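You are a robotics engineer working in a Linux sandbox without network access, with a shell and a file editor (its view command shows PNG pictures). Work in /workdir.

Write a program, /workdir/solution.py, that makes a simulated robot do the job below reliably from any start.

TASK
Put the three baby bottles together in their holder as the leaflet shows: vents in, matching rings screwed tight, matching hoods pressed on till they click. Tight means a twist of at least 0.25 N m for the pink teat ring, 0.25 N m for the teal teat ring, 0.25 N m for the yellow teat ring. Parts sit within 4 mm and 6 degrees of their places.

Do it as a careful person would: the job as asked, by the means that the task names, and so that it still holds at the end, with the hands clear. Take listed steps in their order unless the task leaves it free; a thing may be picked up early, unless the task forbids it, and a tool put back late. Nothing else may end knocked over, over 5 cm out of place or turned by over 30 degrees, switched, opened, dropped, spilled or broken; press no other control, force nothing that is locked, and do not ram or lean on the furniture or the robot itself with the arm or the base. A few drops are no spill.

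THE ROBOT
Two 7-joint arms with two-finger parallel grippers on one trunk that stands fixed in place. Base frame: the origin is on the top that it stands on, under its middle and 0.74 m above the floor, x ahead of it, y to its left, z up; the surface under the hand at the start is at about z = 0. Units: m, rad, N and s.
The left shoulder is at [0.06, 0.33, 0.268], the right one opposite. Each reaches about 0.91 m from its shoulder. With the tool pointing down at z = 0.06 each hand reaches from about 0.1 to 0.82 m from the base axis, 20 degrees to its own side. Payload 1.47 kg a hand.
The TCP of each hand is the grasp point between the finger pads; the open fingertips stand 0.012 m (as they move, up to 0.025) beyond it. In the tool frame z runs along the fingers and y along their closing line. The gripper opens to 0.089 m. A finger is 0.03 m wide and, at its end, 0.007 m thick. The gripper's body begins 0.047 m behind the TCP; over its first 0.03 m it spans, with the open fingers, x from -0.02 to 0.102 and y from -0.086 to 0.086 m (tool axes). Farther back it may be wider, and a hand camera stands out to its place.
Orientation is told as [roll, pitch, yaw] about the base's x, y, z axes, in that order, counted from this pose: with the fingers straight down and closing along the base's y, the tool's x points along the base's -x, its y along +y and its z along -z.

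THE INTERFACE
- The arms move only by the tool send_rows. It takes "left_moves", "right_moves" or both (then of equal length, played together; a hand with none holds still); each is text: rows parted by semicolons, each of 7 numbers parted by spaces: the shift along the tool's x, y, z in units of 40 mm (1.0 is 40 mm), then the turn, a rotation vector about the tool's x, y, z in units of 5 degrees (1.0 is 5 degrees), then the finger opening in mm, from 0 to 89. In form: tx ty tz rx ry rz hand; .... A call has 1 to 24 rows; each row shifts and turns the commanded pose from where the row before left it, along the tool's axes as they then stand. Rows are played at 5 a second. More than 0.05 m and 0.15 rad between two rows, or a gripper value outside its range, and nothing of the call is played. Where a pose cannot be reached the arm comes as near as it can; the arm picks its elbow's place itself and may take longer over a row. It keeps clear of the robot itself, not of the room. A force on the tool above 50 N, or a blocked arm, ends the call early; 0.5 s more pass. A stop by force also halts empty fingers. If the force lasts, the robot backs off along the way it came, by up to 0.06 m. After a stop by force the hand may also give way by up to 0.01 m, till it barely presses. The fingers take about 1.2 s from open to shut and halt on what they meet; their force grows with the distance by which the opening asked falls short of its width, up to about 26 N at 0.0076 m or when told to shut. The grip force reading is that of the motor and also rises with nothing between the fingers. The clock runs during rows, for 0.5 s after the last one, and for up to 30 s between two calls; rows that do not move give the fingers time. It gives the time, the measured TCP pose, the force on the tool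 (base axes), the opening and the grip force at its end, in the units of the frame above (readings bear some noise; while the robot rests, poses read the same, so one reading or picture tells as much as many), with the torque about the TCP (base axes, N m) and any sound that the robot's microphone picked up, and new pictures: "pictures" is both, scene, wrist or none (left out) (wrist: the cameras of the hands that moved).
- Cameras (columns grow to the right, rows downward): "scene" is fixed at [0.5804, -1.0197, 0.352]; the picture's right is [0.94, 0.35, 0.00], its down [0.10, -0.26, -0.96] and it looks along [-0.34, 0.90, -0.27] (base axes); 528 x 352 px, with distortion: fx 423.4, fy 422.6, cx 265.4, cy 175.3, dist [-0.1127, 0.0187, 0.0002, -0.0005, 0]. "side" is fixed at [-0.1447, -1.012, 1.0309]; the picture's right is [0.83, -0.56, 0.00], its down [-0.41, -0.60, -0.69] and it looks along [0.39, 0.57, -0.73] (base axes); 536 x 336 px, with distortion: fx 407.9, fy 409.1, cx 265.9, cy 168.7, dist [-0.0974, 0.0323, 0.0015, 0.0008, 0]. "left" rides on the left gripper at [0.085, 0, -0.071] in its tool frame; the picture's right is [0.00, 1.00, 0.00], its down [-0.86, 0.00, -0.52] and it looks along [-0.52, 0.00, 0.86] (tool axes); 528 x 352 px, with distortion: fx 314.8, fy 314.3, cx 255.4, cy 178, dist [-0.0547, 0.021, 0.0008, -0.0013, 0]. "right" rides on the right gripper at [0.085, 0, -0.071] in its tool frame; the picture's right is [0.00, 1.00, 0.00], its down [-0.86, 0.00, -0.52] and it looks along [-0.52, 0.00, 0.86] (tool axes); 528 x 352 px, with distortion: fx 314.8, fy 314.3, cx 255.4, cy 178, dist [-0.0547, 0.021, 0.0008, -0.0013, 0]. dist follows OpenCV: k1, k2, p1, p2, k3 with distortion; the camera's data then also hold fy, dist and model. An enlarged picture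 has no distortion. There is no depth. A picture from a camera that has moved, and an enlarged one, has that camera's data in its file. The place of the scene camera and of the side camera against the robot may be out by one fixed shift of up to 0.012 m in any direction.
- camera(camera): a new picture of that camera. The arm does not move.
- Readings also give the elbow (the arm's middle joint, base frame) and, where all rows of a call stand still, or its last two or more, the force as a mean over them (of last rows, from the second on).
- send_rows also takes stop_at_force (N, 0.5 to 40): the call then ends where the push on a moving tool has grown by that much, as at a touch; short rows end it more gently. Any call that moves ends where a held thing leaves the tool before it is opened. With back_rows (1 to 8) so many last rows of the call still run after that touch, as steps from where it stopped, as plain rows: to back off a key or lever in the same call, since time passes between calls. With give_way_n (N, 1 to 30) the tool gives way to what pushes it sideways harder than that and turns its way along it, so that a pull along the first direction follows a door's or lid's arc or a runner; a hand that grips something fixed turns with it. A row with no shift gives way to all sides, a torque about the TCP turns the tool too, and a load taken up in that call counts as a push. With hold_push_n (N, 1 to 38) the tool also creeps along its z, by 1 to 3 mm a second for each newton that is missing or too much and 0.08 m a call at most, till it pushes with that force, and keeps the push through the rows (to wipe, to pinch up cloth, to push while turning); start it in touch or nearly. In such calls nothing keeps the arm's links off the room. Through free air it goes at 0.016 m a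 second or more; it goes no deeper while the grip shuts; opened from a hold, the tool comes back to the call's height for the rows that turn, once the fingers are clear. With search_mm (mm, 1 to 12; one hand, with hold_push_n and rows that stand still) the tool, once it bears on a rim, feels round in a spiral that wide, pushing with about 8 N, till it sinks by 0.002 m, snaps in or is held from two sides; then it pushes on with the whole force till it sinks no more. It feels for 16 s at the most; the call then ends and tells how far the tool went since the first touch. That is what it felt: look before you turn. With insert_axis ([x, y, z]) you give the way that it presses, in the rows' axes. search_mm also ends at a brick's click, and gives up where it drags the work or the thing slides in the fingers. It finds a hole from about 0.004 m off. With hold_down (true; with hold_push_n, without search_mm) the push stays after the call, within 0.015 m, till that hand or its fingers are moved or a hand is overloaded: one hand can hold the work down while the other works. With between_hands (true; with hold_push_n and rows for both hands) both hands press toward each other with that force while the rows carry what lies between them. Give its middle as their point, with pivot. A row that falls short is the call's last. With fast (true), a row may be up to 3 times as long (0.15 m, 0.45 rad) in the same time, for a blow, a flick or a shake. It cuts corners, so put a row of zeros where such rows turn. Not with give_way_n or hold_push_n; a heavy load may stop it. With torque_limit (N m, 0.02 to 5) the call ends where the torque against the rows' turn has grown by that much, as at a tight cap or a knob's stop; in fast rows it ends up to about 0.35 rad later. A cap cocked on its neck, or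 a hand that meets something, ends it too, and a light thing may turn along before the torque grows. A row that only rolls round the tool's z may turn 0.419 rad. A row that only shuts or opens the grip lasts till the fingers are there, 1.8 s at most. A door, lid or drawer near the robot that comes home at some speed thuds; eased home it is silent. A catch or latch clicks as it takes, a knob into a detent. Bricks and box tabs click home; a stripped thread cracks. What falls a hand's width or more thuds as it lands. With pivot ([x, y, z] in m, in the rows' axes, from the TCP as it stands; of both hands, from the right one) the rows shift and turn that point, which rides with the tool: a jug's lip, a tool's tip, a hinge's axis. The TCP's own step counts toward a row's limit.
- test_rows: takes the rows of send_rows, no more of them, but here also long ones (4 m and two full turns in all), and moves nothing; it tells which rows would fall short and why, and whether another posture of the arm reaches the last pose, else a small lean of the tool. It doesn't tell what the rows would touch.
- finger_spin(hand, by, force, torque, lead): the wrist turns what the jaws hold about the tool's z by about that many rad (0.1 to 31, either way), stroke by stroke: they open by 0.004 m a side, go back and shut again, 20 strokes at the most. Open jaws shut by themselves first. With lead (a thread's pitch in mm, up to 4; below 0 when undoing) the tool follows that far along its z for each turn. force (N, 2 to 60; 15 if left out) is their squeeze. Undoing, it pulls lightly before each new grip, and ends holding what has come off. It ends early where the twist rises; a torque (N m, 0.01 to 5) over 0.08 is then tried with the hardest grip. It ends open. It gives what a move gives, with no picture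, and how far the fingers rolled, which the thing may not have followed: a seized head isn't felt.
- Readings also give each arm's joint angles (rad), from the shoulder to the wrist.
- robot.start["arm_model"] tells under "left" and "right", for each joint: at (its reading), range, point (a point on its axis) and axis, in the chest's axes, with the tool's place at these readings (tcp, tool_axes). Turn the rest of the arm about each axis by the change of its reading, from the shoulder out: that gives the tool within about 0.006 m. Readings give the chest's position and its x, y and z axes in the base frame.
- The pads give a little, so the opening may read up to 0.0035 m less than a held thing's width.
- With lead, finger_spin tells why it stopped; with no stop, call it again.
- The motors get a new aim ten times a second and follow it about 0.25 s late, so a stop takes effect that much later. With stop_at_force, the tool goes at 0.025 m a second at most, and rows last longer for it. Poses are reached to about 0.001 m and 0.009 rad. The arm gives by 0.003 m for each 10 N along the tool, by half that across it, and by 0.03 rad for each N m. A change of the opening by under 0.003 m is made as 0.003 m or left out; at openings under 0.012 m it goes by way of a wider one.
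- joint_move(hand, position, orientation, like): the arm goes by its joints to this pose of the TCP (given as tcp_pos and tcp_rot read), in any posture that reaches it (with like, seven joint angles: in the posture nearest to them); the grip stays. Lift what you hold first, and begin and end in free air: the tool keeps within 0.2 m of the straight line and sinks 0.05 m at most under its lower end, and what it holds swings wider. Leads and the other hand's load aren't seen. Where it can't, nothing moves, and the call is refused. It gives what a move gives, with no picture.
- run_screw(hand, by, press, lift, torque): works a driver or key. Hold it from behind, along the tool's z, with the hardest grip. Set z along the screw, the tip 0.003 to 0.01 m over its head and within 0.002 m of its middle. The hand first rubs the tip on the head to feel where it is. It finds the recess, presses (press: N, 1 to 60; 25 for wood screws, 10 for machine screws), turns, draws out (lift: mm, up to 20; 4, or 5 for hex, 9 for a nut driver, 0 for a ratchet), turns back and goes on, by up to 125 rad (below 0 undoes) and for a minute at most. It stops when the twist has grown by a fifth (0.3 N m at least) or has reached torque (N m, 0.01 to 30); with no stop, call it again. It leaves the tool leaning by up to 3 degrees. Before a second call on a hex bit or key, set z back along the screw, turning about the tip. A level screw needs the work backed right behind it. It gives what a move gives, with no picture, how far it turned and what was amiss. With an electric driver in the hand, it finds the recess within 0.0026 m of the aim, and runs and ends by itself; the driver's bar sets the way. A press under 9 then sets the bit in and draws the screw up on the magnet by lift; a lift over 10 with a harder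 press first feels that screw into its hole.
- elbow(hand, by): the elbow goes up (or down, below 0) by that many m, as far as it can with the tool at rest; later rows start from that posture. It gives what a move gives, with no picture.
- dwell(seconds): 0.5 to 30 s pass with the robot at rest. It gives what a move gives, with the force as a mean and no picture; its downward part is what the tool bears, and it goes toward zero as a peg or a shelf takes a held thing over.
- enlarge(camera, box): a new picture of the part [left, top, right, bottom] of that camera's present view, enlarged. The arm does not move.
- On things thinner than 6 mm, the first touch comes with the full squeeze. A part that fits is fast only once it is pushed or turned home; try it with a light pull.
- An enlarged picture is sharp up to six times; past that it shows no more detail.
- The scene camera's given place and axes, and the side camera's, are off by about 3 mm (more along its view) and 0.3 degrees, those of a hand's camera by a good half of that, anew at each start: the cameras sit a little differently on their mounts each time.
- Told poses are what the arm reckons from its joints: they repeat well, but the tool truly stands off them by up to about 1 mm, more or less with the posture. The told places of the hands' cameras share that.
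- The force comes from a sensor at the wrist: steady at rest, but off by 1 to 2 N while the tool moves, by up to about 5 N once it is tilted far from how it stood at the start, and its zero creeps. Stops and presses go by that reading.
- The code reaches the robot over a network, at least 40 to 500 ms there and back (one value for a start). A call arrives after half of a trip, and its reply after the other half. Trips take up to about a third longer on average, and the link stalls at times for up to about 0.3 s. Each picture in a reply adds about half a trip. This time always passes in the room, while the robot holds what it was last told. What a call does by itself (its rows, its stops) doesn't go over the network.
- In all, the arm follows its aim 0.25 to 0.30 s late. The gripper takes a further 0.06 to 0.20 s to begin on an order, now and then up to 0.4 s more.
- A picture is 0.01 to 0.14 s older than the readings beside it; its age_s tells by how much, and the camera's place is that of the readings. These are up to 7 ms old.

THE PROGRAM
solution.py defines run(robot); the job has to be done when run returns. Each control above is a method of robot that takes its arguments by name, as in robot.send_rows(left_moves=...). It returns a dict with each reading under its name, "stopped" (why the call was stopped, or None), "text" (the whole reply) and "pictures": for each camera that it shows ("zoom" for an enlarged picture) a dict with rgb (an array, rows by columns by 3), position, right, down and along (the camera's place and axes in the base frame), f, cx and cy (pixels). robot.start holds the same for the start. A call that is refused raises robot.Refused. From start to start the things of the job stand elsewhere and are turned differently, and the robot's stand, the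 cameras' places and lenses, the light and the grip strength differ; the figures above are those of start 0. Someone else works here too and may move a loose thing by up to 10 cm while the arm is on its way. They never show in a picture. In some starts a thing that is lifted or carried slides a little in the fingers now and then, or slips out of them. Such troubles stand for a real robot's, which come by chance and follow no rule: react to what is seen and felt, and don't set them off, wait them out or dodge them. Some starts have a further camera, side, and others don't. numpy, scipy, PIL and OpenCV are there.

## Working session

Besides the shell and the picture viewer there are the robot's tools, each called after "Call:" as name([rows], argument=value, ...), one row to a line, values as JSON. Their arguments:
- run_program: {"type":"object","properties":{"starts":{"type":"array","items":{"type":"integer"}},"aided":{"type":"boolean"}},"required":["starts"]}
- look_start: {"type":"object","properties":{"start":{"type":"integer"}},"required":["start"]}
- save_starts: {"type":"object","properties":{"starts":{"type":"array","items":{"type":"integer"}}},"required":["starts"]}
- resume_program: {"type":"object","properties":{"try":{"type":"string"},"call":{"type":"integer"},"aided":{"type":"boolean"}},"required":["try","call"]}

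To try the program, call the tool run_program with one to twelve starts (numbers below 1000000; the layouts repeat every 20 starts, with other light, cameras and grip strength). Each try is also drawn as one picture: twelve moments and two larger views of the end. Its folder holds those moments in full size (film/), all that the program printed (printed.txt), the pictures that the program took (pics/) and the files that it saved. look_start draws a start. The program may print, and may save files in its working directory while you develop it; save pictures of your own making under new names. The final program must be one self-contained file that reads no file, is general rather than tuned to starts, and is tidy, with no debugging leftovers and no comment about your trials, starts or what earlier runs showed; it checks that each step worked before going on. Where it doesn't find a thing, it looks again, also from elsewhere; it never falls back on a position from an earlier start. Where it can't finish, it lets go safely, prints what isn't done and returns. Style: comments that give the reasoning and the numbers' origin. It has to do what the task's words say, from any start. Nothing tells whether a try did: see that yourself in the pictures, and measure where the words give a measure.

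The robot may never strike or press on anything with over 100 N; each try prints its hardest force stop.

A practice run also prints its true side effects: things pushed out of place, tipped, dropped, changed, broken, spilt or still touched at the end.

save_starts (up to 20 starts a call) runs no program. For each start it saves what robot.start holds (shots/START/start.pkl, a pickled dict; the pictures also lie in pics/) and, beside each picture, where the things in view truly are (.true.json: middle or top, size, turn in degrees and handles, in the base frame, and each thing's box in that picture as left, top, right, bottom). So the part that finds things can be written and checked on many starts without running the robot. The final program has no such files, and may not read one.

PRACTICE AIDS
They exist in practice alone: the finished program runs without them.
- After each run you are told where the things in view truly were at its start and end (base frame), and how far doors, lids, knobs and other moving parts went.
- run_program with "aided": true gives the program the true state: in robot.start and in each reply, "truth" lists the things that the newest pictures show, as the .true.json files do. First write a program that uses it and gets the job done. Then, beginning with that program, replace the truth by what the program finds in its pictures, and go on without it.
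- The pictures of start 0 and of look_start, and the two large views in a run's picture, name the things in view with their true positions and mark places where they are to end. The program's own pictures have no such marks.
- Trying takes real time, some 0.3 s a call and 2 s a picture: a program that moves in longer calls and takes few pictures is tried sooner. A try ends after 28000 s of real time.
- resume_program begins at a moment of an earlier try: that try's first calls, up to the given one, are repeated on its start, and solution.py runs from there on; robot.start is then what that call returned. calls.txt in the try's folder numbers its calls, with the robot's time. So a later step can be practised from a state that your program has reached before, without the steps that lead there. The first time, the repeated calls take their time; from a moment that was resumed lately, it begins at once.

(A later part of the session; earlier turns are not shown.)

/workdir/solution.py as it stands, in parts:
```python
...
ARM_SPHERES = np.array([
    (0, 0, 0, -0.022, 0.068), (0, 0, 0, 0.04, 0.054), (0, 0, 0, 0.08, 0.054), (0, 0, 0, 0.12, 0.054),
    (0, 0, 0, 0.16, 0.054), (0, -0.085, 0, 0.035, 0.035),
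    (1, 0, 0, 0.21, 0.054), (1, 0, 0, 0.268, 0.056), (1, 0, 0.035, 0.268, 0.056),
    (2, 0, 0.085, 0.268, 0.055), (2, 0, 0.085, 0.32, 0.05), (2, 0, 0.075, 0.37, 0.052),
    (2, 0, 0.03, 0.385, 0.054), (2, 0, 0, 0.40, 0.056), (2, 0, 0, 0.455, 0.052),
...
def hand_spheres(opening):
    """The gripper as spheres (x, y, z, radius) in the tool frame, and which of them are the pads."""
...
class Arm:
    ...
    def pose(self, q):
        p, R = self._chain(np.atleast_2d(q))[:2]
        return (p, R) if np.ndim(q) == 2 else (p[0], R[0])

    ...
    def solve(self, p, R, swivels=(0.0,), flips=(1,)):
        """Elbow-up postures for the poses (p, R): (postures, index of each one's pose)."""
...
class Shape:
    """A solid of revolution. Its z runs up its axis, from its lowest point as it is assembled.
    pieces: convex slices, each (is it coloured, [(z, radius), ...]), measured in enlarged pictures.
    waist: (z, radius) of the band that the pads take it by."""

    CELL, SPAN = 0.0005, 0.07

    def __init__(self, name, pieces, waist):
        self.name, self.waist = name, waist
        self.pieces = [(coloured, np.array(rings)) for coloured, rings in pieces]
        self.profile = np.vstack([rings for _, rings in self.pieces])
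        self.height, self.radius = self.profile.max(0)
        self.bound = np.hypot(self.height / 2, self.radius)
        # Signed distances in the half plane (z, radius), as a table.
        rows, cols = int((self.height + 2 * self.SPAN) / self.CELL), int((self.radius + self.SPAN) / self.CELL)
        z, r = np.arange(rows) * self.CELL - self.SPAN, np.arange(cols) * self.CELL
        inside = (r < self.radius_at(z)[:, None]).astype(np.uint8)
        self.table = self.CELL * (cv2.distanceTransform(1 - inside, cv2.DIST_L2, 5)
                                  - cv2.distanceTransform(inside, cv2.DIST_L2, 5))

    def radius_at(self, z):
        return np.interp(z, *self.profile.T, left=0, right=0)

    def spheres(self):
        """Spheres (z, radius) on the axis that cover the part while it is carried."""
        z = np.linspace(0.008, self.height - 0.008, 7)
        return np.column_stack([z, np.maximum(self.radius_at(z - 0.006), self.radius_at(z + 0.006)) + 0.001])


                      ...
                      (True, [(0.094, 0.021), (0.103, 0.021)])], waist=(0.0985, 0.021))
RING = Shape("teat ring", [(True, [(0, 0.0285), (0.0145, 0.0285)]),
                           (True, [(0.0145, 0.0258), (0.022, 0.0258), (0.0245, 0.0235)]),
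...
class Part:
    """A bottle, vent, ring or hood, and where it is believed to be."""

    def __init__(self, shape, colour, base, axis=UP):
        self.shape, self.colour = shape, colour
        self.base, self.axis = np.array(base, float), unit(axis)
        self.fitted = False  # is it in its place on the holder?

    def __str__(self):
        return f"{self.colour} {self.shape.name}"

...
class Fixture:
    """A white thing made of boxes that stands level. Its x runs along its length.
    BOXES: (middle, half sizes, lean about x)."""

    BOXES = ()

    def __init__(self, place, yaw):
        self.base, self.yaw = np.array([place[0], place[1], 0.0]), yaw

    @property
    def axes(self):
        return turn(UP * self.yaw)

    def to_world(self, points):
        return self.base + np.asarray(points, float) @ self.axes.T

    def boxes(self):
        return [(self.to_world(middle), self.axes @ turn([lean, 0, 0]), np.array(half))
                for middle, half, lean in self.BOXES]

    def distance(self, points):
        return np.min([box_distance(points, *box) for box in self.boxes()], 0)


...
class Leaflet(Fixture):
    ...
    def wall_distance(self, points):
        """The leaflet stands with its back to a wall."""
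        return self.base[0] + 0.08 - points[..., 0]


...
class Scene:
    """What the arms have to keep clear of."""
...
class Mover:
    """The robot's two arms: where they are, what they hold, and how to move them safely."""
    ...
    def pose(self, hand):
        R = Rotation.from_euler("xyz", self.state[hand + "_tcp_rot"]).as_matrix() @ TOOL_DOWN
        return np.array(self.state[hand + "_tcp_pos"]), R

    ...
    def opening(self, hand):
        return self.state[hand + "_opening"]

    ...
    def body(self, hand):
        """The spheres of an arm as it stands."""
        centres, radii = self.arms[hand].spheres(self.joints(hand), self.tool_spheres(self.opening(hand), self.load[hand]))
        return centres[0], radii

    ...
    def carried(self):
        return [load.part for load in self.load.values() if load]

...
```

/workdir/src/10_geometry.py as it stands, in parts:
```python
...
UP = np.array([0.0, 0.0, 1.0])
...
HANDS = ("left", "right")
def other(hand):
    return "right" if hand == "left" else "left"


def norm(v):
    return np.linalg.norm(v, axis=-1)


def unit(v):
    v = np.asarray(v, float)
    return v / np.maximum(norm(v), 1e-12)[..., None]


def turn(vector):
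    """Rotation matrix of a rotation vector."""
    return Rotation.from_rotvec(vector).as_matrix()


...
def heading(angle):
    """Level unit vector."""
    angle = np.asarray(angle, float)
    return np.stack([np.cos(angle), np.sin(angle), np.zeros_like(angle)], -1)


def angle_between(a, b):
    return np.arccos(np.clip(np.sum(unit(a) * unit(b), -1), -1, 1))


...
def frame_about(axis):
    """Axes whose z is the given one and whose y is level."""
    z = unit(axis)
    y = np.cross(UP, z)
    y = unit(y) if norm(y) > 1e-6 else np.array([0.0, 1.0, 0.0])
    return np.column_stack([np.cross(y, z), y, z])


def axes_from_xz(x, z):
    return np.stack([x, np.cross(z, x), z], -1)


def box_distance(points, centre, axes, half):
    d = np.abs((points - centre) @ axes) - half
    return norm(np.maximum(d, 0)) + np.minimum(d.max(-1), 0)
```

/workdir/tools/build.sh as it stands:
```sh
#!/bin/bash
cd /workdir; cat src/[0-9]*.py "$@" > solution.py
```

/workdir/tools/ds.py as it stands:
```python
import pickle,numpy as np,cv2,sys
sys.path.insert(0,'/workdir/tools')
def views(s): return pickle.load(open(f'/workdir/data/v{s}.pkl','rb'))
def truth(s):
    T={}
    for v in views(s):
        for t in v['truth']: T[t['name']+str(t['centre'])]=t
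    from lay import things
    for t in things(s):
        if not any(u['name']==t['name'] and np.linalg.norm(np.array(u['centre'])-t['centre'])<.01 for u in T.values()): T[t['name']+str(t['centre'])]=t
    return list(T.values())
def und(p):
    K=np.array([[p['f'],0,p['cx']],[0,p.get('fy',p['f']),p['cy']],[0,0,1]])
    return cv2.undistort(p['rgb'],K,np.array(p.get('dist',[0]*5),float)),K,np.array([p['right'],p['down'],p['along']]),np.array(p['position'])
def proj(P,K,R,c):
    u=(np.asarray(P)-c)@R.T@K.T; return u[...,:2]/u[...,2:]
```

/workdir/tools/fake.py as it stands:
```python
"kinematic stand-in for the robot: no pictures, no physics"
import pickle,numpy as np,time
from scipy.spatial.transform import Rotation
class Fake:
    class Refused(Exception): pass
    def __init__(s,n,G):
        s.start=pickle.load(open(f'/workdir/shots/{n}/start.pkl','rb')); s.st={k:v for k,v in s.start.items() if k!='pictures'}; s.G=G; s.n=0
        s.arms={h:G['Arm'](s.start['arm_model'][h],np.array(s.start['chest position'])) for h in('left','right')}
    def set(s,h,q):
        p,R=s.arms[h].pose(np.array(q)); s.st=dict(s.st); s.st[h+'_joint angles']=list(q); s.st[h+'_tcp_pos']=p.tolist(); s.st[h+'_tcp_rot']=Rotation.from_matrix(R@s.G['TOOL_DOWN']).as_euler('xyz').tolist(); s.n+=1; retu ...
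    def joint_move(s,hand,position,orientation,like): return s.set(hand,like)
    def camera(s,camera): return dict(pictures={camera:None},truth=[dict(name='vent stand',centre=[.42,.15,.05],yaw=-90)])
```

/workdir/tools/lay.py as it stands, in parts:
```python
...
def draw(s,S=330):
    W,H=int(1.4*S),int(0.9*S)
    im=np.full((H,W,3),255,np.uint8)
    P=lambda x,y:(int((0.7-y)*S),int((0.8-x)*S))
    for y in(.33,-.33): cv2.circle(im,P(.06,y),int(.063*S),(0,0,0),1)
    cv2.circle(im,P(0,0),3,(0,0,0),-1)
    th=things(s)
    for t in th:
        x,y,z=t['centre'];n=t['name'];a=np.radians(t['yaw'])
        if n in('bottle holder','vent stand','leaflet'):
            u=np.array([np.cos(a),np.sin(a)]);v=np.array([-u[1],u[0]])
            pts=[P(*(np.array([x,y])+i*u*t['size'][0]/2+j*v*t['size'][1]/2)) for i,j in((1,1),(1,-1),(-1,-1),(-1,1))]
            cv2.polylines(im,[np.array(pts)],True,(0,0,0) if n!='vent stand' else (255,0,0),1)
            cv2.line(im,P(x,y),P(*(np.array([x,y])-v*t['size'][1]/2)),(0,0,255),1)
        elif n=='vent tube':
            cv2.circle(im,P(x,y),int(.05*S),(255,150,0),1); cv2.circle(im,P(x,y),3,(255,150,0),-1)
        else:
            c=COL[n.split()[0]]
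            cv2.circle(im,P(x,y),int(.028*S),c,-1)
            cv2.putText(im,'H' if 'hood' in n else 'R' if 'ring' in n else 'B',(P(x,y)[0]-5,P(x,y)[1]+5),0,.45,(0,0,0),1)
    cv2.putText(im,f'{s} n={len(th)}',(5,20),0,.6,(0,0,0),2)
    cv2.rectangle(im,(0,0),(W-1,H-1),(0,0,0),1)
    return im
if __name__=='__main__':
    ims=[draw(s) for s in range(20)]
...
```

```bash
cd /workdir && cat > src/30_things.py <<'E'
# ----------------------------------------------------------------------------- the things of the job

# What a pixel may show. OWN stands for a part's own colour, RIM for the strip round its outline.
UNKNOWN, TABLE, PLAIN, CLEAR, OWN, RIM = range(6)
PAINT = {"pink": 6, "teal": 7, "yellow": 8, "blue": 9}
COLOURS = ("pink", "teal", "yellow")


class Shape:
    """A solid of revolution. Its z runs up its axis, from its lowest point as it is assembled.
    pieces: convex slices, each (its look, [(z, radius), ...]), measured in enlarged pictures.
    waist: (z, radius) of the band that the pads take it by.
    rests: the tilts, in degrees, at which it can lie on the table.
    seat: the height of its lowest point once it is assembled in the holder."""

    CELL, SPAN = 0.0005, 0.07

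    def __init__(self, name, pieces, waist, rests, seat):
        self.name, self.waist, self.rests, self.seat = name, waist, np.radians(rests), seat
        around = heading(np.arange(32) * np.pi / 16)
        self.pieces = [(look, np.vstack([r * around + z * UP for z, r in rings])) for look, rings in pieces]
        self.profile = np.vstack([rings for _, rings in pieces])
        self.height, self.radius = self.profile.max(0)
        self.bound = np.hypot(self.height / 2, self.radius)
        # Signed distances in the half plane (z, radius), as a table.
        rows, cols = int((self.height + 2 * self.SPAN) / self.CELL), int((self.radius + self.SPAN) / self.CELL)
        z, r = np.arange(rows) * self.CELL - self.SPAN, np.arange(cols) * self.CELL
        inside = (r < self.radius_at(z)[:, None]).astype(np.uint8)
        self.table = self.CELL * (cv2.distanceTransform(1 - inside, cv2.DIST_L2, 5)
                                  - cv2.distanceTransform(inside, cv2.DIST_L2, 5))

    def radius_at(self, z):
        return np.interp(z, *self.profile.T, left=0, right=0)

    def lowest(self, tilt):
        """Height of its lowest point over its base point."""
        return (self.profile @ [np.cos(tilt), -np.sin(tilt)]).min()

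    def spheres(self):
        """Spheres (z, radius) on the axis that cover the part while it is carried."""
        z = np.linspace(0.008, self.height - 0.008, 7)
        return np.column_stack([z, np.maximum(self.radius_at(z - 0.006), self.radius_at(z + 0.006)) + 0.001])


BOTTLE = Shape("bottle", [(OWN, [(0, 0.0255), (0.003, 0.028), (0.080, 0.028)]),
                          (CLEAR, [(0.080, 0.0275), (0.093, 0.027), (0.106, 0.0215)]),
                          (CLEAR, [(0.106, 0.0215), (0.118, 0.0215)])],
               waist=(0.078, 0.028), rests=(0, 90, 180), seat=0.008)
VENT = Shape("vent", [(OWN, [(0, 0.004), (0.061, 0.004)]),
                      (OWN, [(0.061, 0.004), (0.087, 0.0185), (0.094, 0.0185)]),
                      (OWN, [(0.094, 0.021), (0.103, 0.021)])],
             waist=(0.0985, 0.021), rests=(10, 79, 180), seat=0.032)
RING = Shape("teat ring", [(OWN, [(0, 0.0285), (0.0145, 0.0285)]),
                           (OWN, [(0.0145, 0.0258), (0.022, 0.0258), (0.0245, 0.0235)]),
                           (PLAIN, [(0.0245, 0.0185), (0.032, 0.0185), (0.043, 0.007)]),
                           (PLAIN, [(0.043, 0.006), (0.057, 0.006), (0.0605, 0.003)])],
             waist=(0.008, 0.0285), rests=(0, 90, 120), seat=0.1135)
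HOOD = Shape("hood", [(OWN, [(0, 0.0288), (0.024, 0.0288), (0.047, 0.0195), (0.051, 0.015)])],
             waist=(0.013, 0.029), rests=(0, 90, 112, 180), seat=0.129)


class Part:
    """A bottle, vent, ring or hood, and where it is believed to be."""

    def __init__(self, shape, colour, base=(0, 0, 0), axis=UP):
        self.shape, self.colour, self.paint = shape, colour, PAINT[colour]
        self.base, self.axis = np.array(base, float), unit(axis)
        self.seen = False  # is its place known?
        self.fitted = False  # is it in its place on the holder?

    def __str__(self):
        return f"{self.colour} {self.shape.name}"

    def at(self, z):
        return self.base + z * self.axis

    @property
    def middle(self):
        return self.at(self.shape.height / 2)

    @property
    def tilt(self):
        return angle_between(self.axis, UP)

    def rested(self, tilt, towards=0.0):
        """A copy that rests on the table at the origin."""
        axis = heading(towards) * np.sin(tilt) + UP * np.cos(tilt)
        return Part(self.shape, self.colour, -UP * self.shape.lowest(tilt), axis)

    def move(self, shift, spin=(0, 0, 0)):
        """Shift it, and spin it about its middle."""
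        middle, self.axis = self.middle + shift, turn(spin) @ self.axis
        self.base = middle - self.axis * self.shape.height / 2

    def freedom(self):
        """How far a fit may shift and turn it: axes, and the six spreads along and about them.
        What stands flat keeps its height and stays level."""
        axes = frame_about(self.axis)
        axes = axes_from_xz(np.cross(axes[:, 1], UP), UP)
        if abs(self.axis[2]) > 0.9999:
            return axes, [0.03, 0.03, 0.0002, 1e-5, 1e-5, 1e-5]
        return axes, [0.03, 0.03, 0.003, 0.02 + 0.2 * self.axis[2] ** 2, 0.15, 0.6]

    def pieces(self):
        axes = frame_about(self.axis)
        return [(self.paint if look == OWN else look, self.base + points @ axes.T) for look, points in self.shape.pieces]

    def distance(self, points):
        shape = self.shape
        out = norm(points - self.middle) - shape.bound
        near = out < shape.SPAN
        d = points[near] - self.base
        z = d @ self.axis
        row = np.clip((z + shape.SPAN) / shape.CELL + 0.5, 0, len(shape.table) - 1).astype(int)
        col = np.minimum(norm(d - z[:, None] * self.axis) / shape.CELL + 0.5, shape.table.shape[1] - 1)
        out[near] = np.maximum(out[near], shape.table[row, col.astype(int)])
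        return out


class Fixture:
    """A white thing made of boxes that stands level. Its x runs along its length.
    BOXES: (middle, half sizes, lean about x), measured in pictures; it is searched for by the first."""

    BOXES, CORNER = (), 0.0
    paint = PLAIN

    def __init__(self, place=(0, 0), yaw=0.0):
        self.base, self.yaw = np.array([place[0], place[1], 0.0]), yaw

    def __str__(self):
        return type(self).__name__.lower()

    @property
    def middle(self):
        return self.base

    @property
    def axes(self):
        return turn(UP * self.yaw)

    def to_world(self, points):
        return self.base + np.asarray(points, float) @ self.axes.T

    def move(self, shift, spin=(0, 0, 0)):
        self.base, self.yaw = self.base + shift * np.array([1, 1, 0]), self.yaw + spin[2]

    def freedom(self):
        return np.eye(3), [0.03, 0.03, 1e-5, 1e-5, 1e-5, 0.2]

    def boxes(self):
        axes = self.axes
        return [(self.base + axes @ middle, axes @ turn([lean, 0, 0]), np.array(half)) for middle, half, lean in self.BOXES]

    def pieces(self):
        arc = heading((np.arange(16) + 0.5) * np.pi / 8)
        signs = np.vstack([np.sign(arc) + UP, np.sign(arc) - UP])
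        return [(PLAIN, middle + (signs * (half - self.CORNER * (1 - UP)) + self.CORNER * np.vstack([arc, arc])) @ axes.T)
                for middle, axes, half in self.boxes()]

    def distance(self, points):
        return np.min([box_distance(points, *box) for box in self.boxes()], 0)


class Holder(Fixture):
    BOXES, CORNER = [((0, 0, 0.016), (0.128, 0.042, 0.016), 0)], 0.01
    WELLS = (-0.086, 0.0, 0.086)
    order = None  # the colours of its wells, once the labels are read

    def well(self, colour):
        return self.to_world([self.WELLS[self.order.index(colour)], 0, 0])


class Stand(Fixture):
    BOXES = [((0, 0, 0.101), (0.107, 0.032, 0.002), 0), ((0, 0, 0.002), (0.11, 0.042, 0.002), 0),
             ((-0.105, 0, 0.052), (0.002, 0.032, 0.05), 0), ((0.105, 0, 0.052), (0.002, 0.032, 0.05), 0)]


class Leaflet(Fixture):
    BOXES = [((0, 0, 0.002), (0.21, 0.0965, 0.002), 0), ((0, -0.003, 0.1325), (0.21, 0.002, 0.161), -0.61)]

    def wall_distance(self, points):
        """The leaflet stands with its back to a wall."""
        return self.base[0] + 0.08 - points[..., 0]


E
cat > src/40_vision.py <<'E'
# ----------------------------------------------------------------------------- reading pictures


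def classify(rgb):
    """Label each pixel. The hue bands leave some 8 degrees round what the plastics show in warm and
    in cool light. Table and white differ in 3 log G - 2 log R - log B, which the light's warmth
    hardly changes: it is about 0.5 for the green table and 0 for white."""
    smooth = cv2.GaussianBlur(rgb, (0, 0), 0.8)
    hue, sat, val = cv2.split(cv2.cvtColor(smooth.astype(np.float32) / 255, cv2.COLOR_RGB2HSV))
    labels = np.where(np.log(smooth + np.float32(4)) @ np.float32([-2, 3, -1]) > 0.24, TABLE, PLAIN).astype(np.uint8)
    for colour, low, high, least in (("pink", 322, 368, 0.2), ("teal", 135, 184, 0.38),
                                     ("yellow", 28, 62, 0.58), ("blue", 184, 230, 0.2)):
        labels[((hue - low) % 360 < high - low) & (sat > least) & (val > 0.14)] = PAINT[colour]
    return labels


def fill(image, pixels, value):
    """Paint the convex hull of some pixel places."""
    hull = cv2.convexHull(np.clip(pixels, -2e4, 2e4).astype(np.float32))
    cv2.fillConvexPoly(image, np.round(hull * 16).astype(np.int32), int(value), shift=4)


class View:
    """A picture without its distortion, labelled, and the camera that took it.
    mount: that camera's error of place and turn, in its own axes, shared by all its views."""

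    def __init__(self, picture, mount):
        self.f = np.array([picture["f"], picture.get("fy", picture["f"])])
        self.centre = np.array([picture["cx"], picture["cy"]])
        self.K = np.array([[self.f[0], 0, self.centre[0]], [0, self.f[1], self.centre[1]], [0, 0, 1]])
        rgb = cv2.undistort(np.ascontiguousarray(picture["rgb"]), self.K, np.array(picture.get("dist", np.zeros(5)), float))
        self.image, self.labels = cv2.GaussianBlur(rgb.astype(np.float32), (0, 0), 0.6), classify(rgb)
        self.size = np.array(rgb.shape[1::-1])
        told = np.column_stack([picture["right"], picture["down"], picture["along"]])
        self.told = np.array(picture["position"], float), Rotation.from_matrix(told).as_matrix()
        self.mount, self.error = mount, np.zeros(6)  # the error is the arm's own in this posture
        self.place()

    def place(self):
        error = self.mount + self.error
        self.position, self.axes = self.told[0] + self.told[1] @ error[:3], self.told[1] @ turn(error[3:])

    def project(self, points):
        local = (points - self.position) @ self.axes
        return local[..., :2] / np.maximum(local[..., 2:], 0.01) * self.f + self.centre

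    def rays(self, pixels):
        flat = (pixels - self.centre) / self.f
        return np.concatenate([flat, np.ones_like(flat[..., :1])], -1) @ self.axes.T

    def on_plane(self, pixel, height):
        ray = self.rays(np.asarray(pixel, float))
        return self.position + ray * (height - self.position[2]) / min(ray[2], -0.05)

    def scale(self, point):
        """Pixels per metre at a point."""
        return self.f[0] / max((point - self.position) @ self.axes[:, 2], 0.01)

    def hide(self, spheres, together=False):
        """Blank out what spheres (centres, radii) cover, each alone or all within one hull."""
        centres, radii = spheres
        ahead = (centres - self.position) @ self.axes[:, 2] > radii + 0.005
        sight = unit(centres[ahead] - self.position)
        a = unit(np.cross(sight, self.axes[:, 1]))
        circle = heading(np.arange(12) * np.pi / 6)
        rims = centres[ahead, None] + 1.1 * radii[ahead, None, None] * (circle @ np.stack([a, np.cross(sight, a), sight], 1))
        for rim in [rims.reshape(-1, 3)] if together and len(rims) else rims:
            fill(self.labels, self.project(rim), UNKNOWN)

    def drawing(self, thing):
        """The window round a thing, the labels that it would show there, and the share of it that
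        falls inside the picture. None if it is out of view."""
        pieces = sorted(thing.pieces(), key=lambda piece: -norm(piece[1].mean(0) - self.position))
        pixels = [self.project(points) for _, points in pieces]
        rim, every = int(min(0.006 * self.scale(thing.middle), 30)) + 1, np.vstack(pixels)
        low, high = np.floor(every.min(0)) - rim, np.ceil(every.max(0)) + rim + 1
        corner, far = np.maximum(low, 0).astype(int), np.minimum(high, self.size).astype(int)
        if (far <= corner).any():
            return None
        drawn = np.zeros((far - corner)[::-1], np.uint8)
        for (look, _), piece in zip(pieces, pixels):
            fill(drawn, piece - corner, look)
        grown = cv2.dilate(drawn, cv2.getStructuringElement(cv2.MORPH_ELLIPSE, (2 * rim + 1, 2 * rim + 1)))
        drawn[(grown > 0) & (drawn == 0)] = RIM
        return np.s_[corner[1]:far[1], corner[0]:far[0]], drawn, np.prod(far - corner) / np.prod(high - low)

    def votes(self, thing):
        """For and against a thing being there, as shares of its area. Other things may stand in
        front of it, so only the bare table, or its colour where none should be, speaks against it."""
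        drawing = self.drawing(thing)
        if drawing is None:
            return np.zeros(2)
        window, drawn, share = drawing
        count = np.bincount((drawn * 10 + self.labels[window]).ravel(), minlength=100).reshape(10, 10)
        own = thing.paint
        good, bad, area = count[own, own], count[own, TABLE] + 1.5 * count[RIM, own], count[own].sum()
        if own != PLAIN:  # a ring's teat counts as far as the ring itself shows
            good += count[PLAIN, PLAIN] * good / max(area, 1)
            bad += count[PLAIN, own] + count[PLAIN, TABLE]
            area += count[PLAIN].sum() + count[CLEAR].sum() / 3
        return np.array([good, bad]) * share / max(area, 30)

    def outline(self, thing):
        """Points on a thing's outline: in space, in the picture, their outward normals and looks."""
        hulls = []
        for look, points in thing.pieces():
            pixels = self.project(points)
            order = cv2.convexHull(np.clip(pixels, -2e4, 2e4).astype(np.float32), returnPoints=False)[:, 0]
            step = np.roll(pixels[order], -1, 0) - pixels[order]
            hulls.append((look, points[order], pixels[order], norm(step), unit(step[:, ::-1] * [1, -1])))
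        found = []
        for look, points, pixels, lengths, normals in hulls:
            ends = np.cumsum(lengths)
            along = np.linspace(0, ends[-1], int(np.clip(ends[-1] / 3, 8, 150)), endpoint=False)
            edge = np.searchsorted(ends, along, side="right")
            back = ((ends[edge] - along) / lengths[edge])[:, None]
            sample = points[edge] * back + points[(edge + 1) % len(points)] * (1 - back)
            at = self.project(sample)
            keep = (at > 2).all(1) & (at < self.size - 3).all(1) & (look != CLEAR)
            keep &= (sample - self.position) @ self.axes[:, 2] > 0.03
            for _, _, corners, _, outward in hulls:
                if corners is not pixels:
                    keep &= (at @ outward.T - (corners * outward).sum(1)).max(1) > 1
            found.append((sample[keep], at[keep], normals[edge][keep], np.full(keep.sum(), look)))
        return [np.concatenate(column) for column in zip(*found)]

    def edges(self, thing, reach, others):
        """Search up to reach (m) across a thing's outline for the edge in the picture. Gives the
        outline's points, the directions in space across it, and how far out the edge lies (m)."""
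        points, pixels, normals, looks = self.outline(thing)
        clear = ~hidden(points, self.position, others)
        points, pixels, normals, looks = points[clear], pixels[clear], normals[clear], looks[clear]
        if len(points) < 4:
            return points[:0], points[:0], np.zeros(0)
        half = int(np.clip(reach * self.scale(thing.middle), 2, 40)) + 3
        offsets = np.arange(-half, half + 1.0)
        line = (pixels[:, None] + offsets[:, None] * normals[:, None]).astype(np.float32)
        colours = cv2.remap(self.image, line[..., 0], line[..., 1], cv2.INTER_LINEAR)
        labels = cv2.remap(self.labels, line[..., 0], line[..., 1], cv2.INTER_NEAREST)
        inside = labels == looks[:, None]
        # White against white shows no edge to speak of, so white counts against the table only.
        outside = np.where(looks[:, None] == PLAIN, labels == TABLE, ~inside & (labels != UNKNOWN))
        slope = norm(colours[:, 2:] - colours[:, :-2])
        score = slope[:, 2:-2] * (inside[:, :-6] | inside[:, 1:-5]) * (outside[:, 6:] | outside[:, 5:-1])
        score *= (labels[:, 6:] != UNKNOWN) * np.exp(-(offsets[3:-3] / half) ** 2)
        best, rows = score.argmax(1), np.arange(len(score))
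        before, peak, after = (slope[rows, best + 2 + k] for k in (-1, 0, 1))
        found = offsets[best + 3] + np.clip((after - before) / np.maximum(2 * (2 * peak - before - after), 1e-3), -1, 1)
        good = score[rows, best] > 8
        across = unit(np.cross(self.rays(pixels + normals[:, ::-1] * [-1, 1]), self.rays(pixels)))
        depth = (points - self.position) @ self.axes[:, 2]
        edge = self.position + self.rays(pixels + found[:, None] * normals) * depth[:, None]
        return points[good], across[good], np.sum((edge - points) * across, 1)[good]


def hidden(points, camera, things):
    """Which points lie behind one of the things: each line of sight is walked in safe steps."""
    covered = np.zeros(len(points), bool)
    if len(points) == 0:
        return covered
    way, middle = unit(camera - points), points.mean(0)
    for thing in things:
        offset, sight = thing.middle - middle, unit(camera - middle)
        spread = norm(points - middle).max() + (0.065 if isinstance(thing, Part) else 0.3)
        if norm(offset - sight * max(offset @ sight, 0)) < spread:
            walked = np.full(len(points), 0.002)
            for _ in range(8):
                gap = thing.distance(points + way * walked[:, None])
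                covered |= gap < 0.0005
                walked += np.maximum(1.3 * gap, 0.004)
    return covered


def evidence(views, thing):
    """How many views' worth of a thing is seen where it is supposed to be, less what speaks
    against it, and how one-sided that is (1: nothing against it, -1: nothing for it)."""
    good, bad = np.sum([view.votes(thing) for view in views], 0)
    return good - bad, (good - bad) / (good + bad + 0.02)


def fit(views, things, others=(), reaches=(0.012, 0.007, 0.004, 0.003), calibrate=False):
    """Move things till their outlines lie on the edges in the views (Gauss-Newton, with outliers
    weighed down). With calibrate, the cameras' errors are unknowns too, with the specified
    spreads: 1.7 mm and 0.17 degrees for a mount, and under 1 mm for the arm in each posture."""
    mounts = list({id(view.mount): view.mount for view in views}.values())
    blocks = things + (views + mounts if calibrate else [])
    slot = {id(block): np.s_[6 * i:6 * i + 6] for i, block in enumerate(blocks)}
    prior, moved = np.zeros((6 * len(blocks),) * 2), np.zeros(6 * len(blocks))
    for block in blocks:
        if isinstance(block, View):
            axes, spread = np.eye(3), [0.0005] * 3 + [0.001] * 3
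        elif isinstance(block, np.ndarray):
            axes, spread = np.eye(3), [0.0015] * 3 + [0.003] * 3
        else:
            axes, spread = block.freedom()
        both = np.kron(np.eye(2), axes)
        prior[slot[id(block)], slot[id(block)]] = both / np.square(spread) @ both.T
    for reach in reaches:
        normal, pull = prior.copy(), -prior @ moved
        for view in views:
            for thing in things:
                points, across, offset = view.edges(thing, reach, [o for o in (*things, *others) if o is not thing])
                if len(points) < 4:
                    continue
                J = np.zeros((len(points), len(moved)))
                J[:, slot[id(thing)]] = np.hstack([across, np.cross(points - thing.middle, across)])
                if calibrate:
                    lever = np.cross(points - view.position, across)
                    J[:, slot[id(view)]] = J[:, slot[id(view.mount)]] = -np.hstack([across @ view.axes, lever @ view.axes])
                # An edge is good to half a pixel, the shapes to 0.3 mm; neighbours err alike.
                noise = np.hypot(0.5 / view.scale(thing.middle), 0.0003)
                weight = min(0.4, 25 / len(points)) / (noise ** 2 * (1 + (offset / max(reach / 3, noise)) ** 2) ** 2)
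                normal += J.T @ (J * weight[:, None])
                pull += J.T @ (weight * offset)
        step = np.linalg.solve(normal, pull)
        moved += step
        for block in blocks:
            change = step[slot[id(block)]]
            if isinstance(block, View):
                block.error += change
            elif isinstance(block, np.ndarray):
                block += change
            else:
                block.move(change[:3], change[3:])
        for view in views:
            view.place()


def find_fixture(views, kind, yaws, others=()):
    """The best place for a white thing, or None. The views are laid onto the plane of its first
    box's top, where that face is white in all of them and has table round it in at least one."""
    cell, corner, size = 0.004, np.array([-0.15, -0.8]), (270, 400)
    (_, _, z), half, _ = kind.BOXES[0]
    white, seen, table = np.zeros((3, *size[::-1]), np.float32)
    for view in views:
        plane = np.column_stack([(cell, 0, 0), (0, cell, 0), np.append(corner, z + half[2]) - view.position])
        to_picture = view.K @ view.axes.T @ plane
        labels = cv2.warpPerspective(view.labels, to_picture, size, flags=cv2.INTER_NEAREST | cv2.WARP_INVERSE_MAP)
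        labels[np.arange(size[0]) * to_picture[2, 0] + np.arange(size[1])[:, None] * to_picture[2, 1] < -to_picture[2, 2]] = UNKNOWN
        white += (labels == PLAIN) - 2.0 * (labels == TABLE)
        seen += labels != UNKNOWN
        table = np.maximum(table, labels == TABLE)
    white /= np.maximum(seen, 1)
    grid = np.stack(np.meshgrid(*[np.arange(-62, 63) * cell] * 2), -1)
    scores = []
    for yaw in yaws:
        out = (np.abs(grid @ turn(UP * yaw)[:2, :2]) - half[:2]).max(-1)
        face, strip = np.float32(out < 0), np.float32((out > 0.002) & (out < 0.016))
        scores.append(cv2.filter2D(white, -1, face / face.sum()) + cv2.filter2D(table, -1, strip / strip.sum()))
    scores, tried = np.array(scores), []
    for _ in range(4):
        k, row, col = np.unravel_index(scores.argmax(), scores.shape)
        scores[:, max(row - 12, 0):row + 13, max(col - 12, 0):col + 13] = -9
        guess = kind(corner + cell * np.array([col, row]), yaws[k])
        if all(norm(guess.base - o.base) > 0.07 for o in others if isinstance(o, Fixture)):
            fit(views, [guess], others)
            tried.append((edge_support(views, guess, others), guess))
    support, best = max(tried, key=lambda pair: pair[0], default=(0, None))
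    return best, sorted([round(t[0],2) for t in tried])[::-1]


def edge_support(views, thing, others=()):
    """The share of a thing's outline along which the views show its edge."""
    near = sum((np.abs(view.edges(thing, 0.004, others)[2]) < 1.2 / view.scale(thing.middle) + 0.001).sum() for view in views)
    return near / (sum(len(view.outline(thing)[0]) for view in views) + 40)


def read_labels(views, holder):
    """The colours of the holder's wells from the labels on its side, or None if they don't show."""
    shown = np.zeros((3, 3))
    patch = np.stack(np.meshgrid(np.linspace(-0.012, 0.012, 5), [0], np.linspace(0.012, 0.02, 3)), -1).reshape(-1, 3)
    for view, side, well in itertools.product(views, (-1, 1), range(3)):
        points = holder.to_world(patch + [holder.WELLS[well], side * holder.BOXES[0][1][1], 0])
        facing = unit(view.position - points[0]) @ holder.axes[:, 1] * side
        pixels = view.project(points).round().astype(int)
        if facing > 0.15 and (pixels >= 0).all() and (pixels < view.size).all():
            labels = view.labels[pixels[:, 1], pixels[:, 0]]
            shown[well] += [facing * np.mean(labels == PAINT[colour]) for colour in COLOURS]
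    ranked = sorted(itertools.permutations(range(3)), key=lambda order: -shown[range(3), order].sum())
    best, second = (shown[range(3), order].sum() for order in ranked[:2])
    return [COLOURS[i] for i in ranked[0]] if best - second > 0.3 and best > 1.3 * second else None


def find_parts(views, wanted, others):
    """Look for loose parts. Each blob of their colour that none of the other things explains is
    matched with each way that they can rest, and the best matches are fitted in all views.
    Gives a placed copy for each part that is found."""
    found = []
    for paint in {part.paint for part in wanted}:
        kinds = list({part.shape: part for part in wanted if part.paint == paint}.values())
        blobs, candidates = [], []
        for view in views:
            count, index, stats, centres = cv2.connectedComponentsWithStats(np.uint8(view.labels == paint))
            for i in range(1, count):
                spot = view.on_plane(centres[i], 0.025)
                area = stats[i, cv2.CC_STAT_AREA] / view.scale(spot) ** 2
                if area > 2.5e-4 and norm(spot[:2]) < 1.0:  # a quarter of a vent seen end-on
                    blobs.append((area, view, index == i, centres[i]))
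        for _, view, blob, centre in sorted(blobs, key=lambda blob: -blob[0]):
            known = [t for t in others if t.paint == paint] + [c for _, sure, c in candidates if sure > 0.8]
            if not any(covers(view, thing, blob) for thing in known):
                guesses = sorted(blob_guesses(view, centre, kinds), key=lambda guess: -np.subtract(*view.votes(guess)))
                for guess in sorted(guesses[:8], key=lambda guess: -evidence(views, guess)[0])[:2]:
                    fit(views, [guess], others)
                    candidates.append((*evidence(views, guess), guess))
        missing = [part.shape for part in wanted if part.paint == paint]
        for amount, sure, guess in sorted(candidates, key=lambda candidate: -candidate[0]):
            apart = all(t.distance(np.array([guess.at(guess.shape.waist[0])]))[0] > 0.008 for t in (*found, *others))
            if amount > 0.4 and sure > 0.55 and apart and guess.shape in missing:
                missing.remove(guess.shape)
                guess.dbg = amount, sure
                found.append(guess)
    return found


def covers(view, thing, blob):
    drawing = view.drawing(thing)
    return drawing is not None and blob[drawing[0]][drawing[1] > 0].sum() > 0.8 * blob.sum()


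def blob_guesses(view, centre, kinds):
    """Each resting pose of each kind of part, placed so that its colour's middle shows at a pixel."""
    for kind in kinds:
        for tilt in kind.shape.rests:
            for towards in np.arange(0, 2 * np.pi, np.pi / 8 if 0.5 < tilt < 3 else 7):
                guess = kind.rested(tilt, towards)
                guess.move(view.on_plane(centre, guess.middle[2]) - guess.middle)
                drawing = view.drawing(guess)
                rows, cols = np.nonzero(drawing[1] == guess.paint) if drawing else ((), ())
                if len(rows):
                    drawn = [cols.mean() + drawing[0][1].start, rows.mean() + drawing[0][0].start]
                    guess.move(view.on_plane(centre, guess.middle[2]) - view.on_plane(drawn, guess.middle[2]))
                    yield guess


E
sed -i '1i import itertools\n' src/10_geometry.py; head -5 src/10_geometry.py
cat > tools/ev.py <<'E'
"offline evaluation of the survey perception"
import sys,time; sys.path.insert(0,'/workdir/tools'); sys.path.insert(0,'/workdir')
import ds, solution as S
from solution import *
from fake import Fake
np.set_printoptions(precision=1,suppress=True,linewidth=200)
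def load(s,tags=('survey',)):
    m=Mover(Fake(s,vars(S)),Scene()); mounts={h:np.zeros(6) for h in HANDS}; V=[]
    for v in ds.views(s):
        if v['tag'] not in tags: continue
        m.state=v['state']; w=View(v['pic'],mounts[v['hand']]); h=v['hand']
        p,R=m.pose(h); sp=hand_spheres(m.opening(h))[0]
        for side in(-1,1):
            f=sp[(sp[:,1]*side>0.02)&(sp[:,2]>-.058)]; w.hide((p+f[:,:3]@R.T,f[:,3]+.001),True)
        w.hide(m.body(other(h))); c,r=m.body(h); w.hide((c[:len(ARM_SPHERES)-4],r[:len(ARM_SPHERES)-4])); V.append(w)
    return V,mounts
def show(V,things,name,cols=3):
    pal=np.array([(0,0,0),(60,110,60),(200,200,200),(0,0,0),(0,0,0),(0,0,0),(255,100,160),(0,200,180),(255,210,0),(80,150,255)],np.uint8); ims=[]
    for v in V:
        im=(v.image*.6+pal[v.labels]*.4).astype(np.uint8)
        for t in things:
            for u in v.outline(t)[1].round().astype(int): im[u[1],u[0]]=(255,0,0)
        ims.append(im)
    while len(ims)%cols: ims.append(ims[0]*0)
    cv2.imwrite(name,np.vstack([np.hstack(ims[i:i+cols]) for i in range(0,len(ims),cols)])[...,::-1])
def err(t,T):
    nm={'holder':'bottle holder','stand':'vent stand','leaflet':'leaflet'}.get(str(t)) or ('vent tube' if t.shape is VENT else str(t).replace('hood','bottle hood'))
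    u=min((u for u in T if u['name']==nm),key=lambda u:norm(np.array(u['centre'])-t.middle)); e=(t.middle-u['centre'])*1000
    if isinstance(t,Fixture): e[2]=(np.degrees(t.yaw)-u['yaw']+90)%180-90
    return e,u
if __name__=='__main__':
  E=[]
  for s in map(int,sys.argv[1:]):
    V,mounts=load(s); T=ds.truth(s); t0=time.time(); o='%2d'%s; F=[]
    for kind,yaws in((Leaflet,np.radians(np.arange(-112,-66,4))),(Holder,np.radians(np.arange(0,180,4))),(Stand,np.radians(np.arange(0,180,4)))):
        f,sup=find_fixture(V,kind,yaws,F); F.append(f); o+=' %s %s %s'%(str(f)[0],err(f,T)[0],' '.join(map(str,sup[:2])))
    t1=time.time()
    for v in V:
        for _,P in F[0].pieces(): fill(v.labels,v.project(P),UNKNOWN)
    want=[Part(sh,c) for c in COLOURS for sh in(BOTTLE,RING,HOOD)]+[Part(VENT,'blue') for _ in range(3)]
    P=find_parts(V,want,F); t2=time.time()
    e0=np.array([err(p,T)[0] for p in P])
    fit(V,P+F[1:],F[:1],reaches=(.005,.003,.003),calibrate=True)
    e1=np.array([err(p,T)[0] for p in P]); E.append(e1[[p.shape is not VENT for p in P]])
    print(o,''.join(c[0] for c in read_labels(V,F[1]) or '?'),'n',len(P),'min %.2f %.2f'%tuple(np.min([p.dbg for p in P],0)),'rms %.1f>%.1f max %.1f'%(np.sqrt((e0**2).sum(1).mean()),np.sqrt((e1**2).sum(1).mean()),norm(e1).max()),'t %.0f %.0f %.0f'%(t1-t0,t2-t1,time.time()-t2),flush=True)
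    for p in P:
        e,u=err(p,T)
        if norm(e)>4 or abs(np.degrees(p.tilt)-u['tilt'])>4: print('    ',p,e,np.degrees(p.tilt).round(),u['tilt'],np.round(p.dbg,2).tolist())
    show(V,P+F,f'/workdir/out/ev{s}.png')
  E=np.vstack(E); print('mean',E.mean(0).round(2).tolist(),'sd',E.std(0).round(2).tolist())
E
tools/build.sh; python3 tools/ev.py 0 4 12
```

```text
import itertools

import numpy as np
import cv2
from scipy.spatial.transform import Rotation
 0 l [-7.  -0.3 -0.2] 0.46 0.2 h [ 0.9 -0.4  0.2] 0.86 0.42 s [ 0.9  0.2 -0.8] 0.77 0.39 ? n 12 min 1.27 0.62 rms 187.8>188.0 max 651.3 t 1 9 1
     pink hood [-56.2 648.9  -5.6] 111.0 0 [3.24, 0.63]
 4 l [-1.3  0.3 -0.9] 0.4 0.17 h [0.6 0.  1. ] 0.56 0.44 s [-0.3  0.3 -0.1] 0.79 0.05 ? n 8 min 0.90 0.56 rms 238.1>237.9 max 672.9 t 1 13 0
     blue vent [ 0.9  4.  -2.1] 79.0 83 [0.9, 0.69]
     pink teat ring [-246.3  625.9  -18.8] 118.0 0 [2.78, 0.62]
12 l [-1.3  0.3  0.7] 0.31 0.19 h [ 1.1 -1.5  0.7] 0.57 0.24 s [ 0.3 -0.8 -0.1] 0.69 0.03 pty n 8 min 1.20 0.55 rms 2.5>2.4 max 5.6 t 1 9 0
     pink teat ring [ 5.3  1.9 -0.8] 0.0 0 [1.2, 0.8]
mean [-13.38, 57.94, -1.48] sd [52.19, 183.27, 3.94]
```

View /workdir/out/ev4.png

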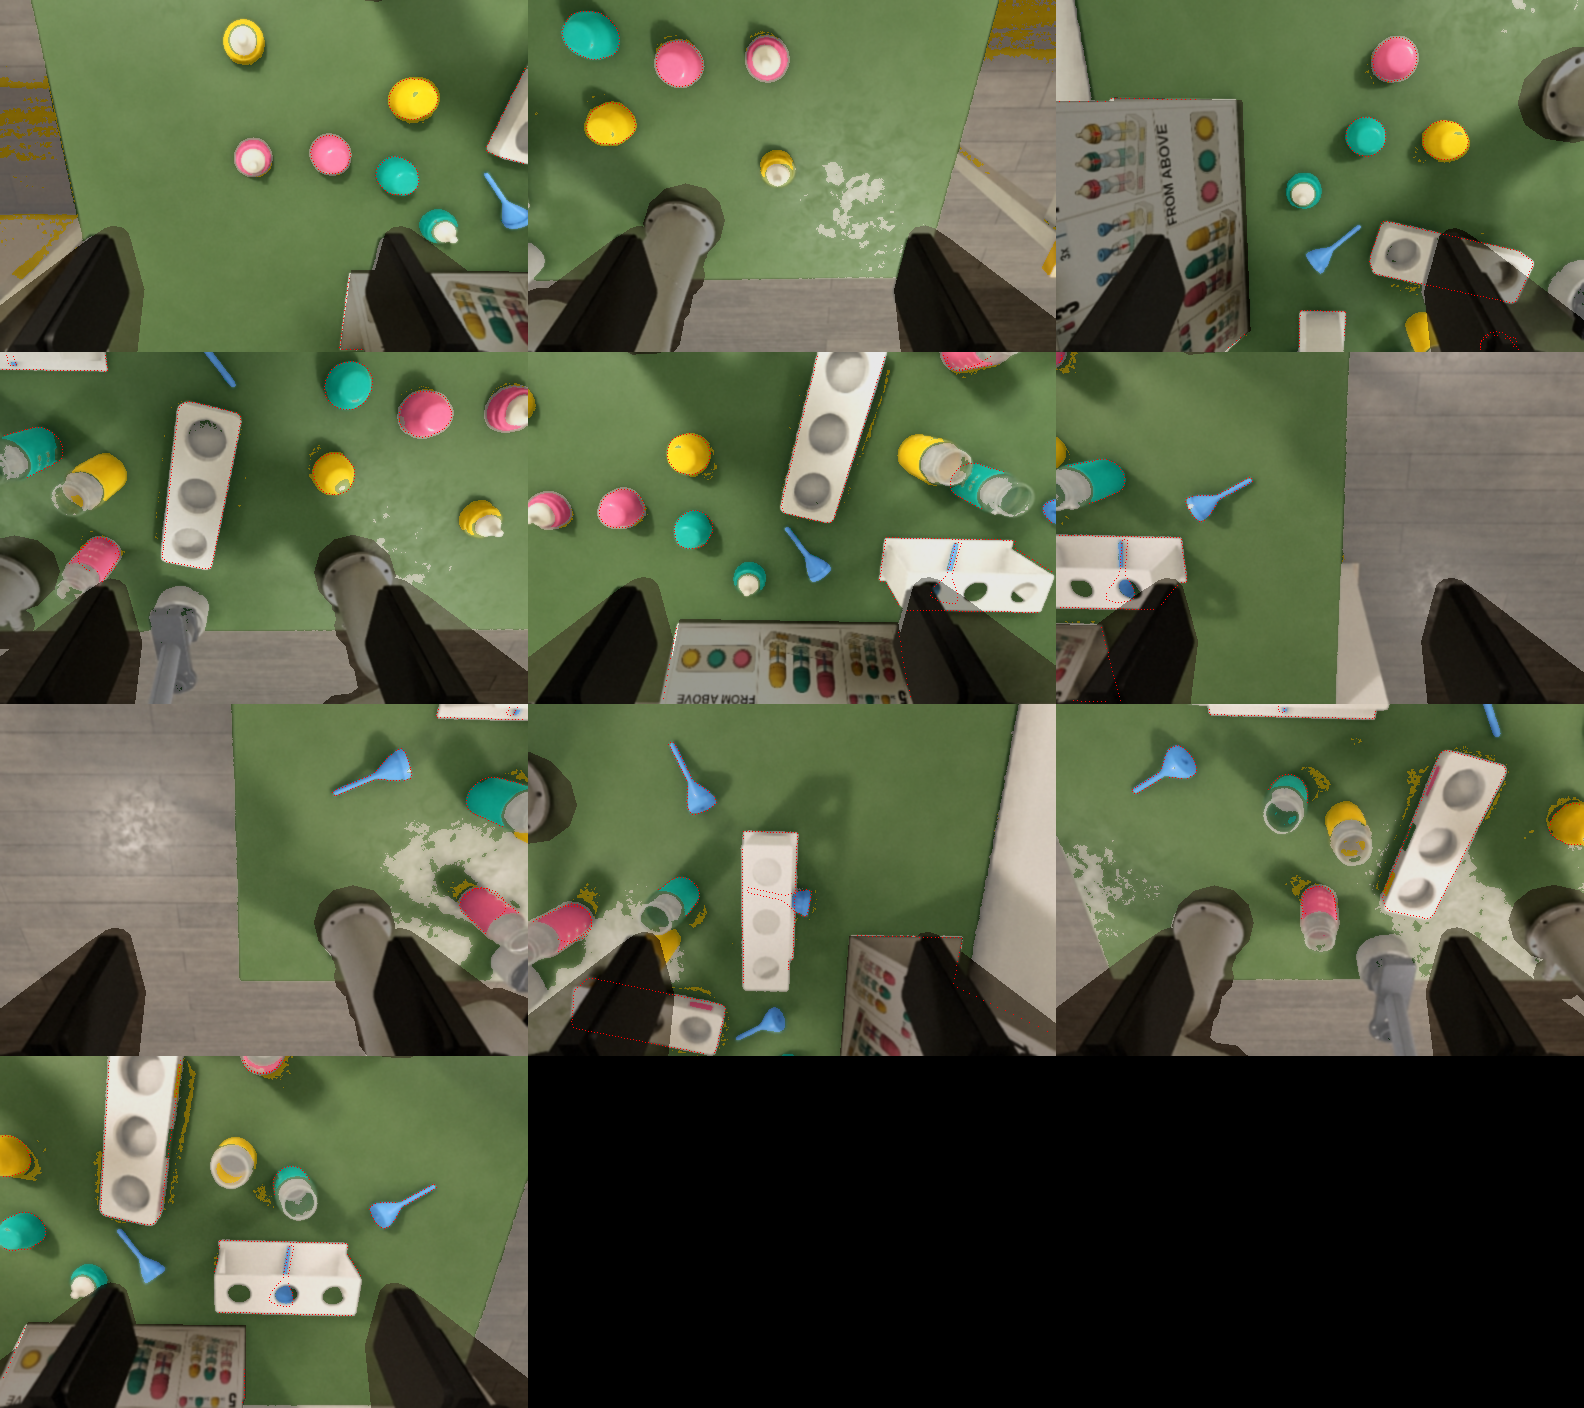

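```bash
cd /workdir
cat > /tmp/t.py <<'E'
import sys; sys.path.insert(0,'tools')
from ev import *
np.set_printoptions(precision=2)
V,_=load(4)
for u in ds.truth(4):
    n=u['name'].split()
    if n[0] not in COLOURS: continue
    sh={'bottle':BOTTLE,'ring':RING,'hood':HOOD}[n[-1]]
    p=Part(sh,n[0],np.array(u['centre'])*[1,1,0])
    print(p,np.round(evidence(V,p),2),' '.join('%.2f/%.2f'%tuple(x) for x in (v.votes(p) for v in V) if x.sum()>0.05))
    q=Part(sh,n[0],p.base+[.004,.003,0]); fit(V,[q]); print('    ',(q.base-p.base)*1000)
E
python3 /tmp/t.py
```

```text
pink bottle [2.43 0.91] 0.63/0.01 0.21/0.01 0.52/0.00 0.46/0.05 0.60/0.02 0.09/0.01
     [-0.82  2.59 -0.02]
teal bottle [2.02 0.53] 0.39/0.13 0.42/0.16 0.46/0.16 0.45/0.05 0.51/0.14 0.33/0.11 0.34/0.13
     [-0.19  1.89  0.03]
yellow bottle [1.7  0.48] 0.28/0.05 0.62/0.08 0.51/0.28 0.10/0.08 0.27/0.06 0.51/0.17 0.29/0.20
     [ 0.77  1.35 -0.  ]
pink teat ring [1.95 0.68] 0.58/0.19 0.67/0.11 0.56/0.03 0.58/0.11
     [1.97 1.47 0.02]
pink hood [3.97 0.84] 0.87/0.09 0.89/0.06 0.84/0.08 0.89/0.01 0.84/0.12
     [1.31 0.38 0.  ]
teal teat ring [1.83 0.48] 0.77/0.24 0.66/0.31 0.65/0.31 0.08/0.01 0.67/0.12
     [ 1.78  0.45 -0.01]
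teal hood [4.27 0.68] 0.92/0.17 0.94/0.14 0.90/0.18 0.91/0.12 0.85/0.27 0.75/0.13
     [0.5  1.65 0.05]
yellow teat ring [1.17 0.37] 0.58/0.42 0.65/0.29 0.81/0.21 0.13/0.08
     [2.18 1.55 0.02]
yellow hood [4.27 0.58] 0.98/0.28 0.97/0.27 0.96/0.21 0.83/0.33 0.96/0.20 0.57/0.10 0.51/0.13
     [0.82 1.13 0.01]
```

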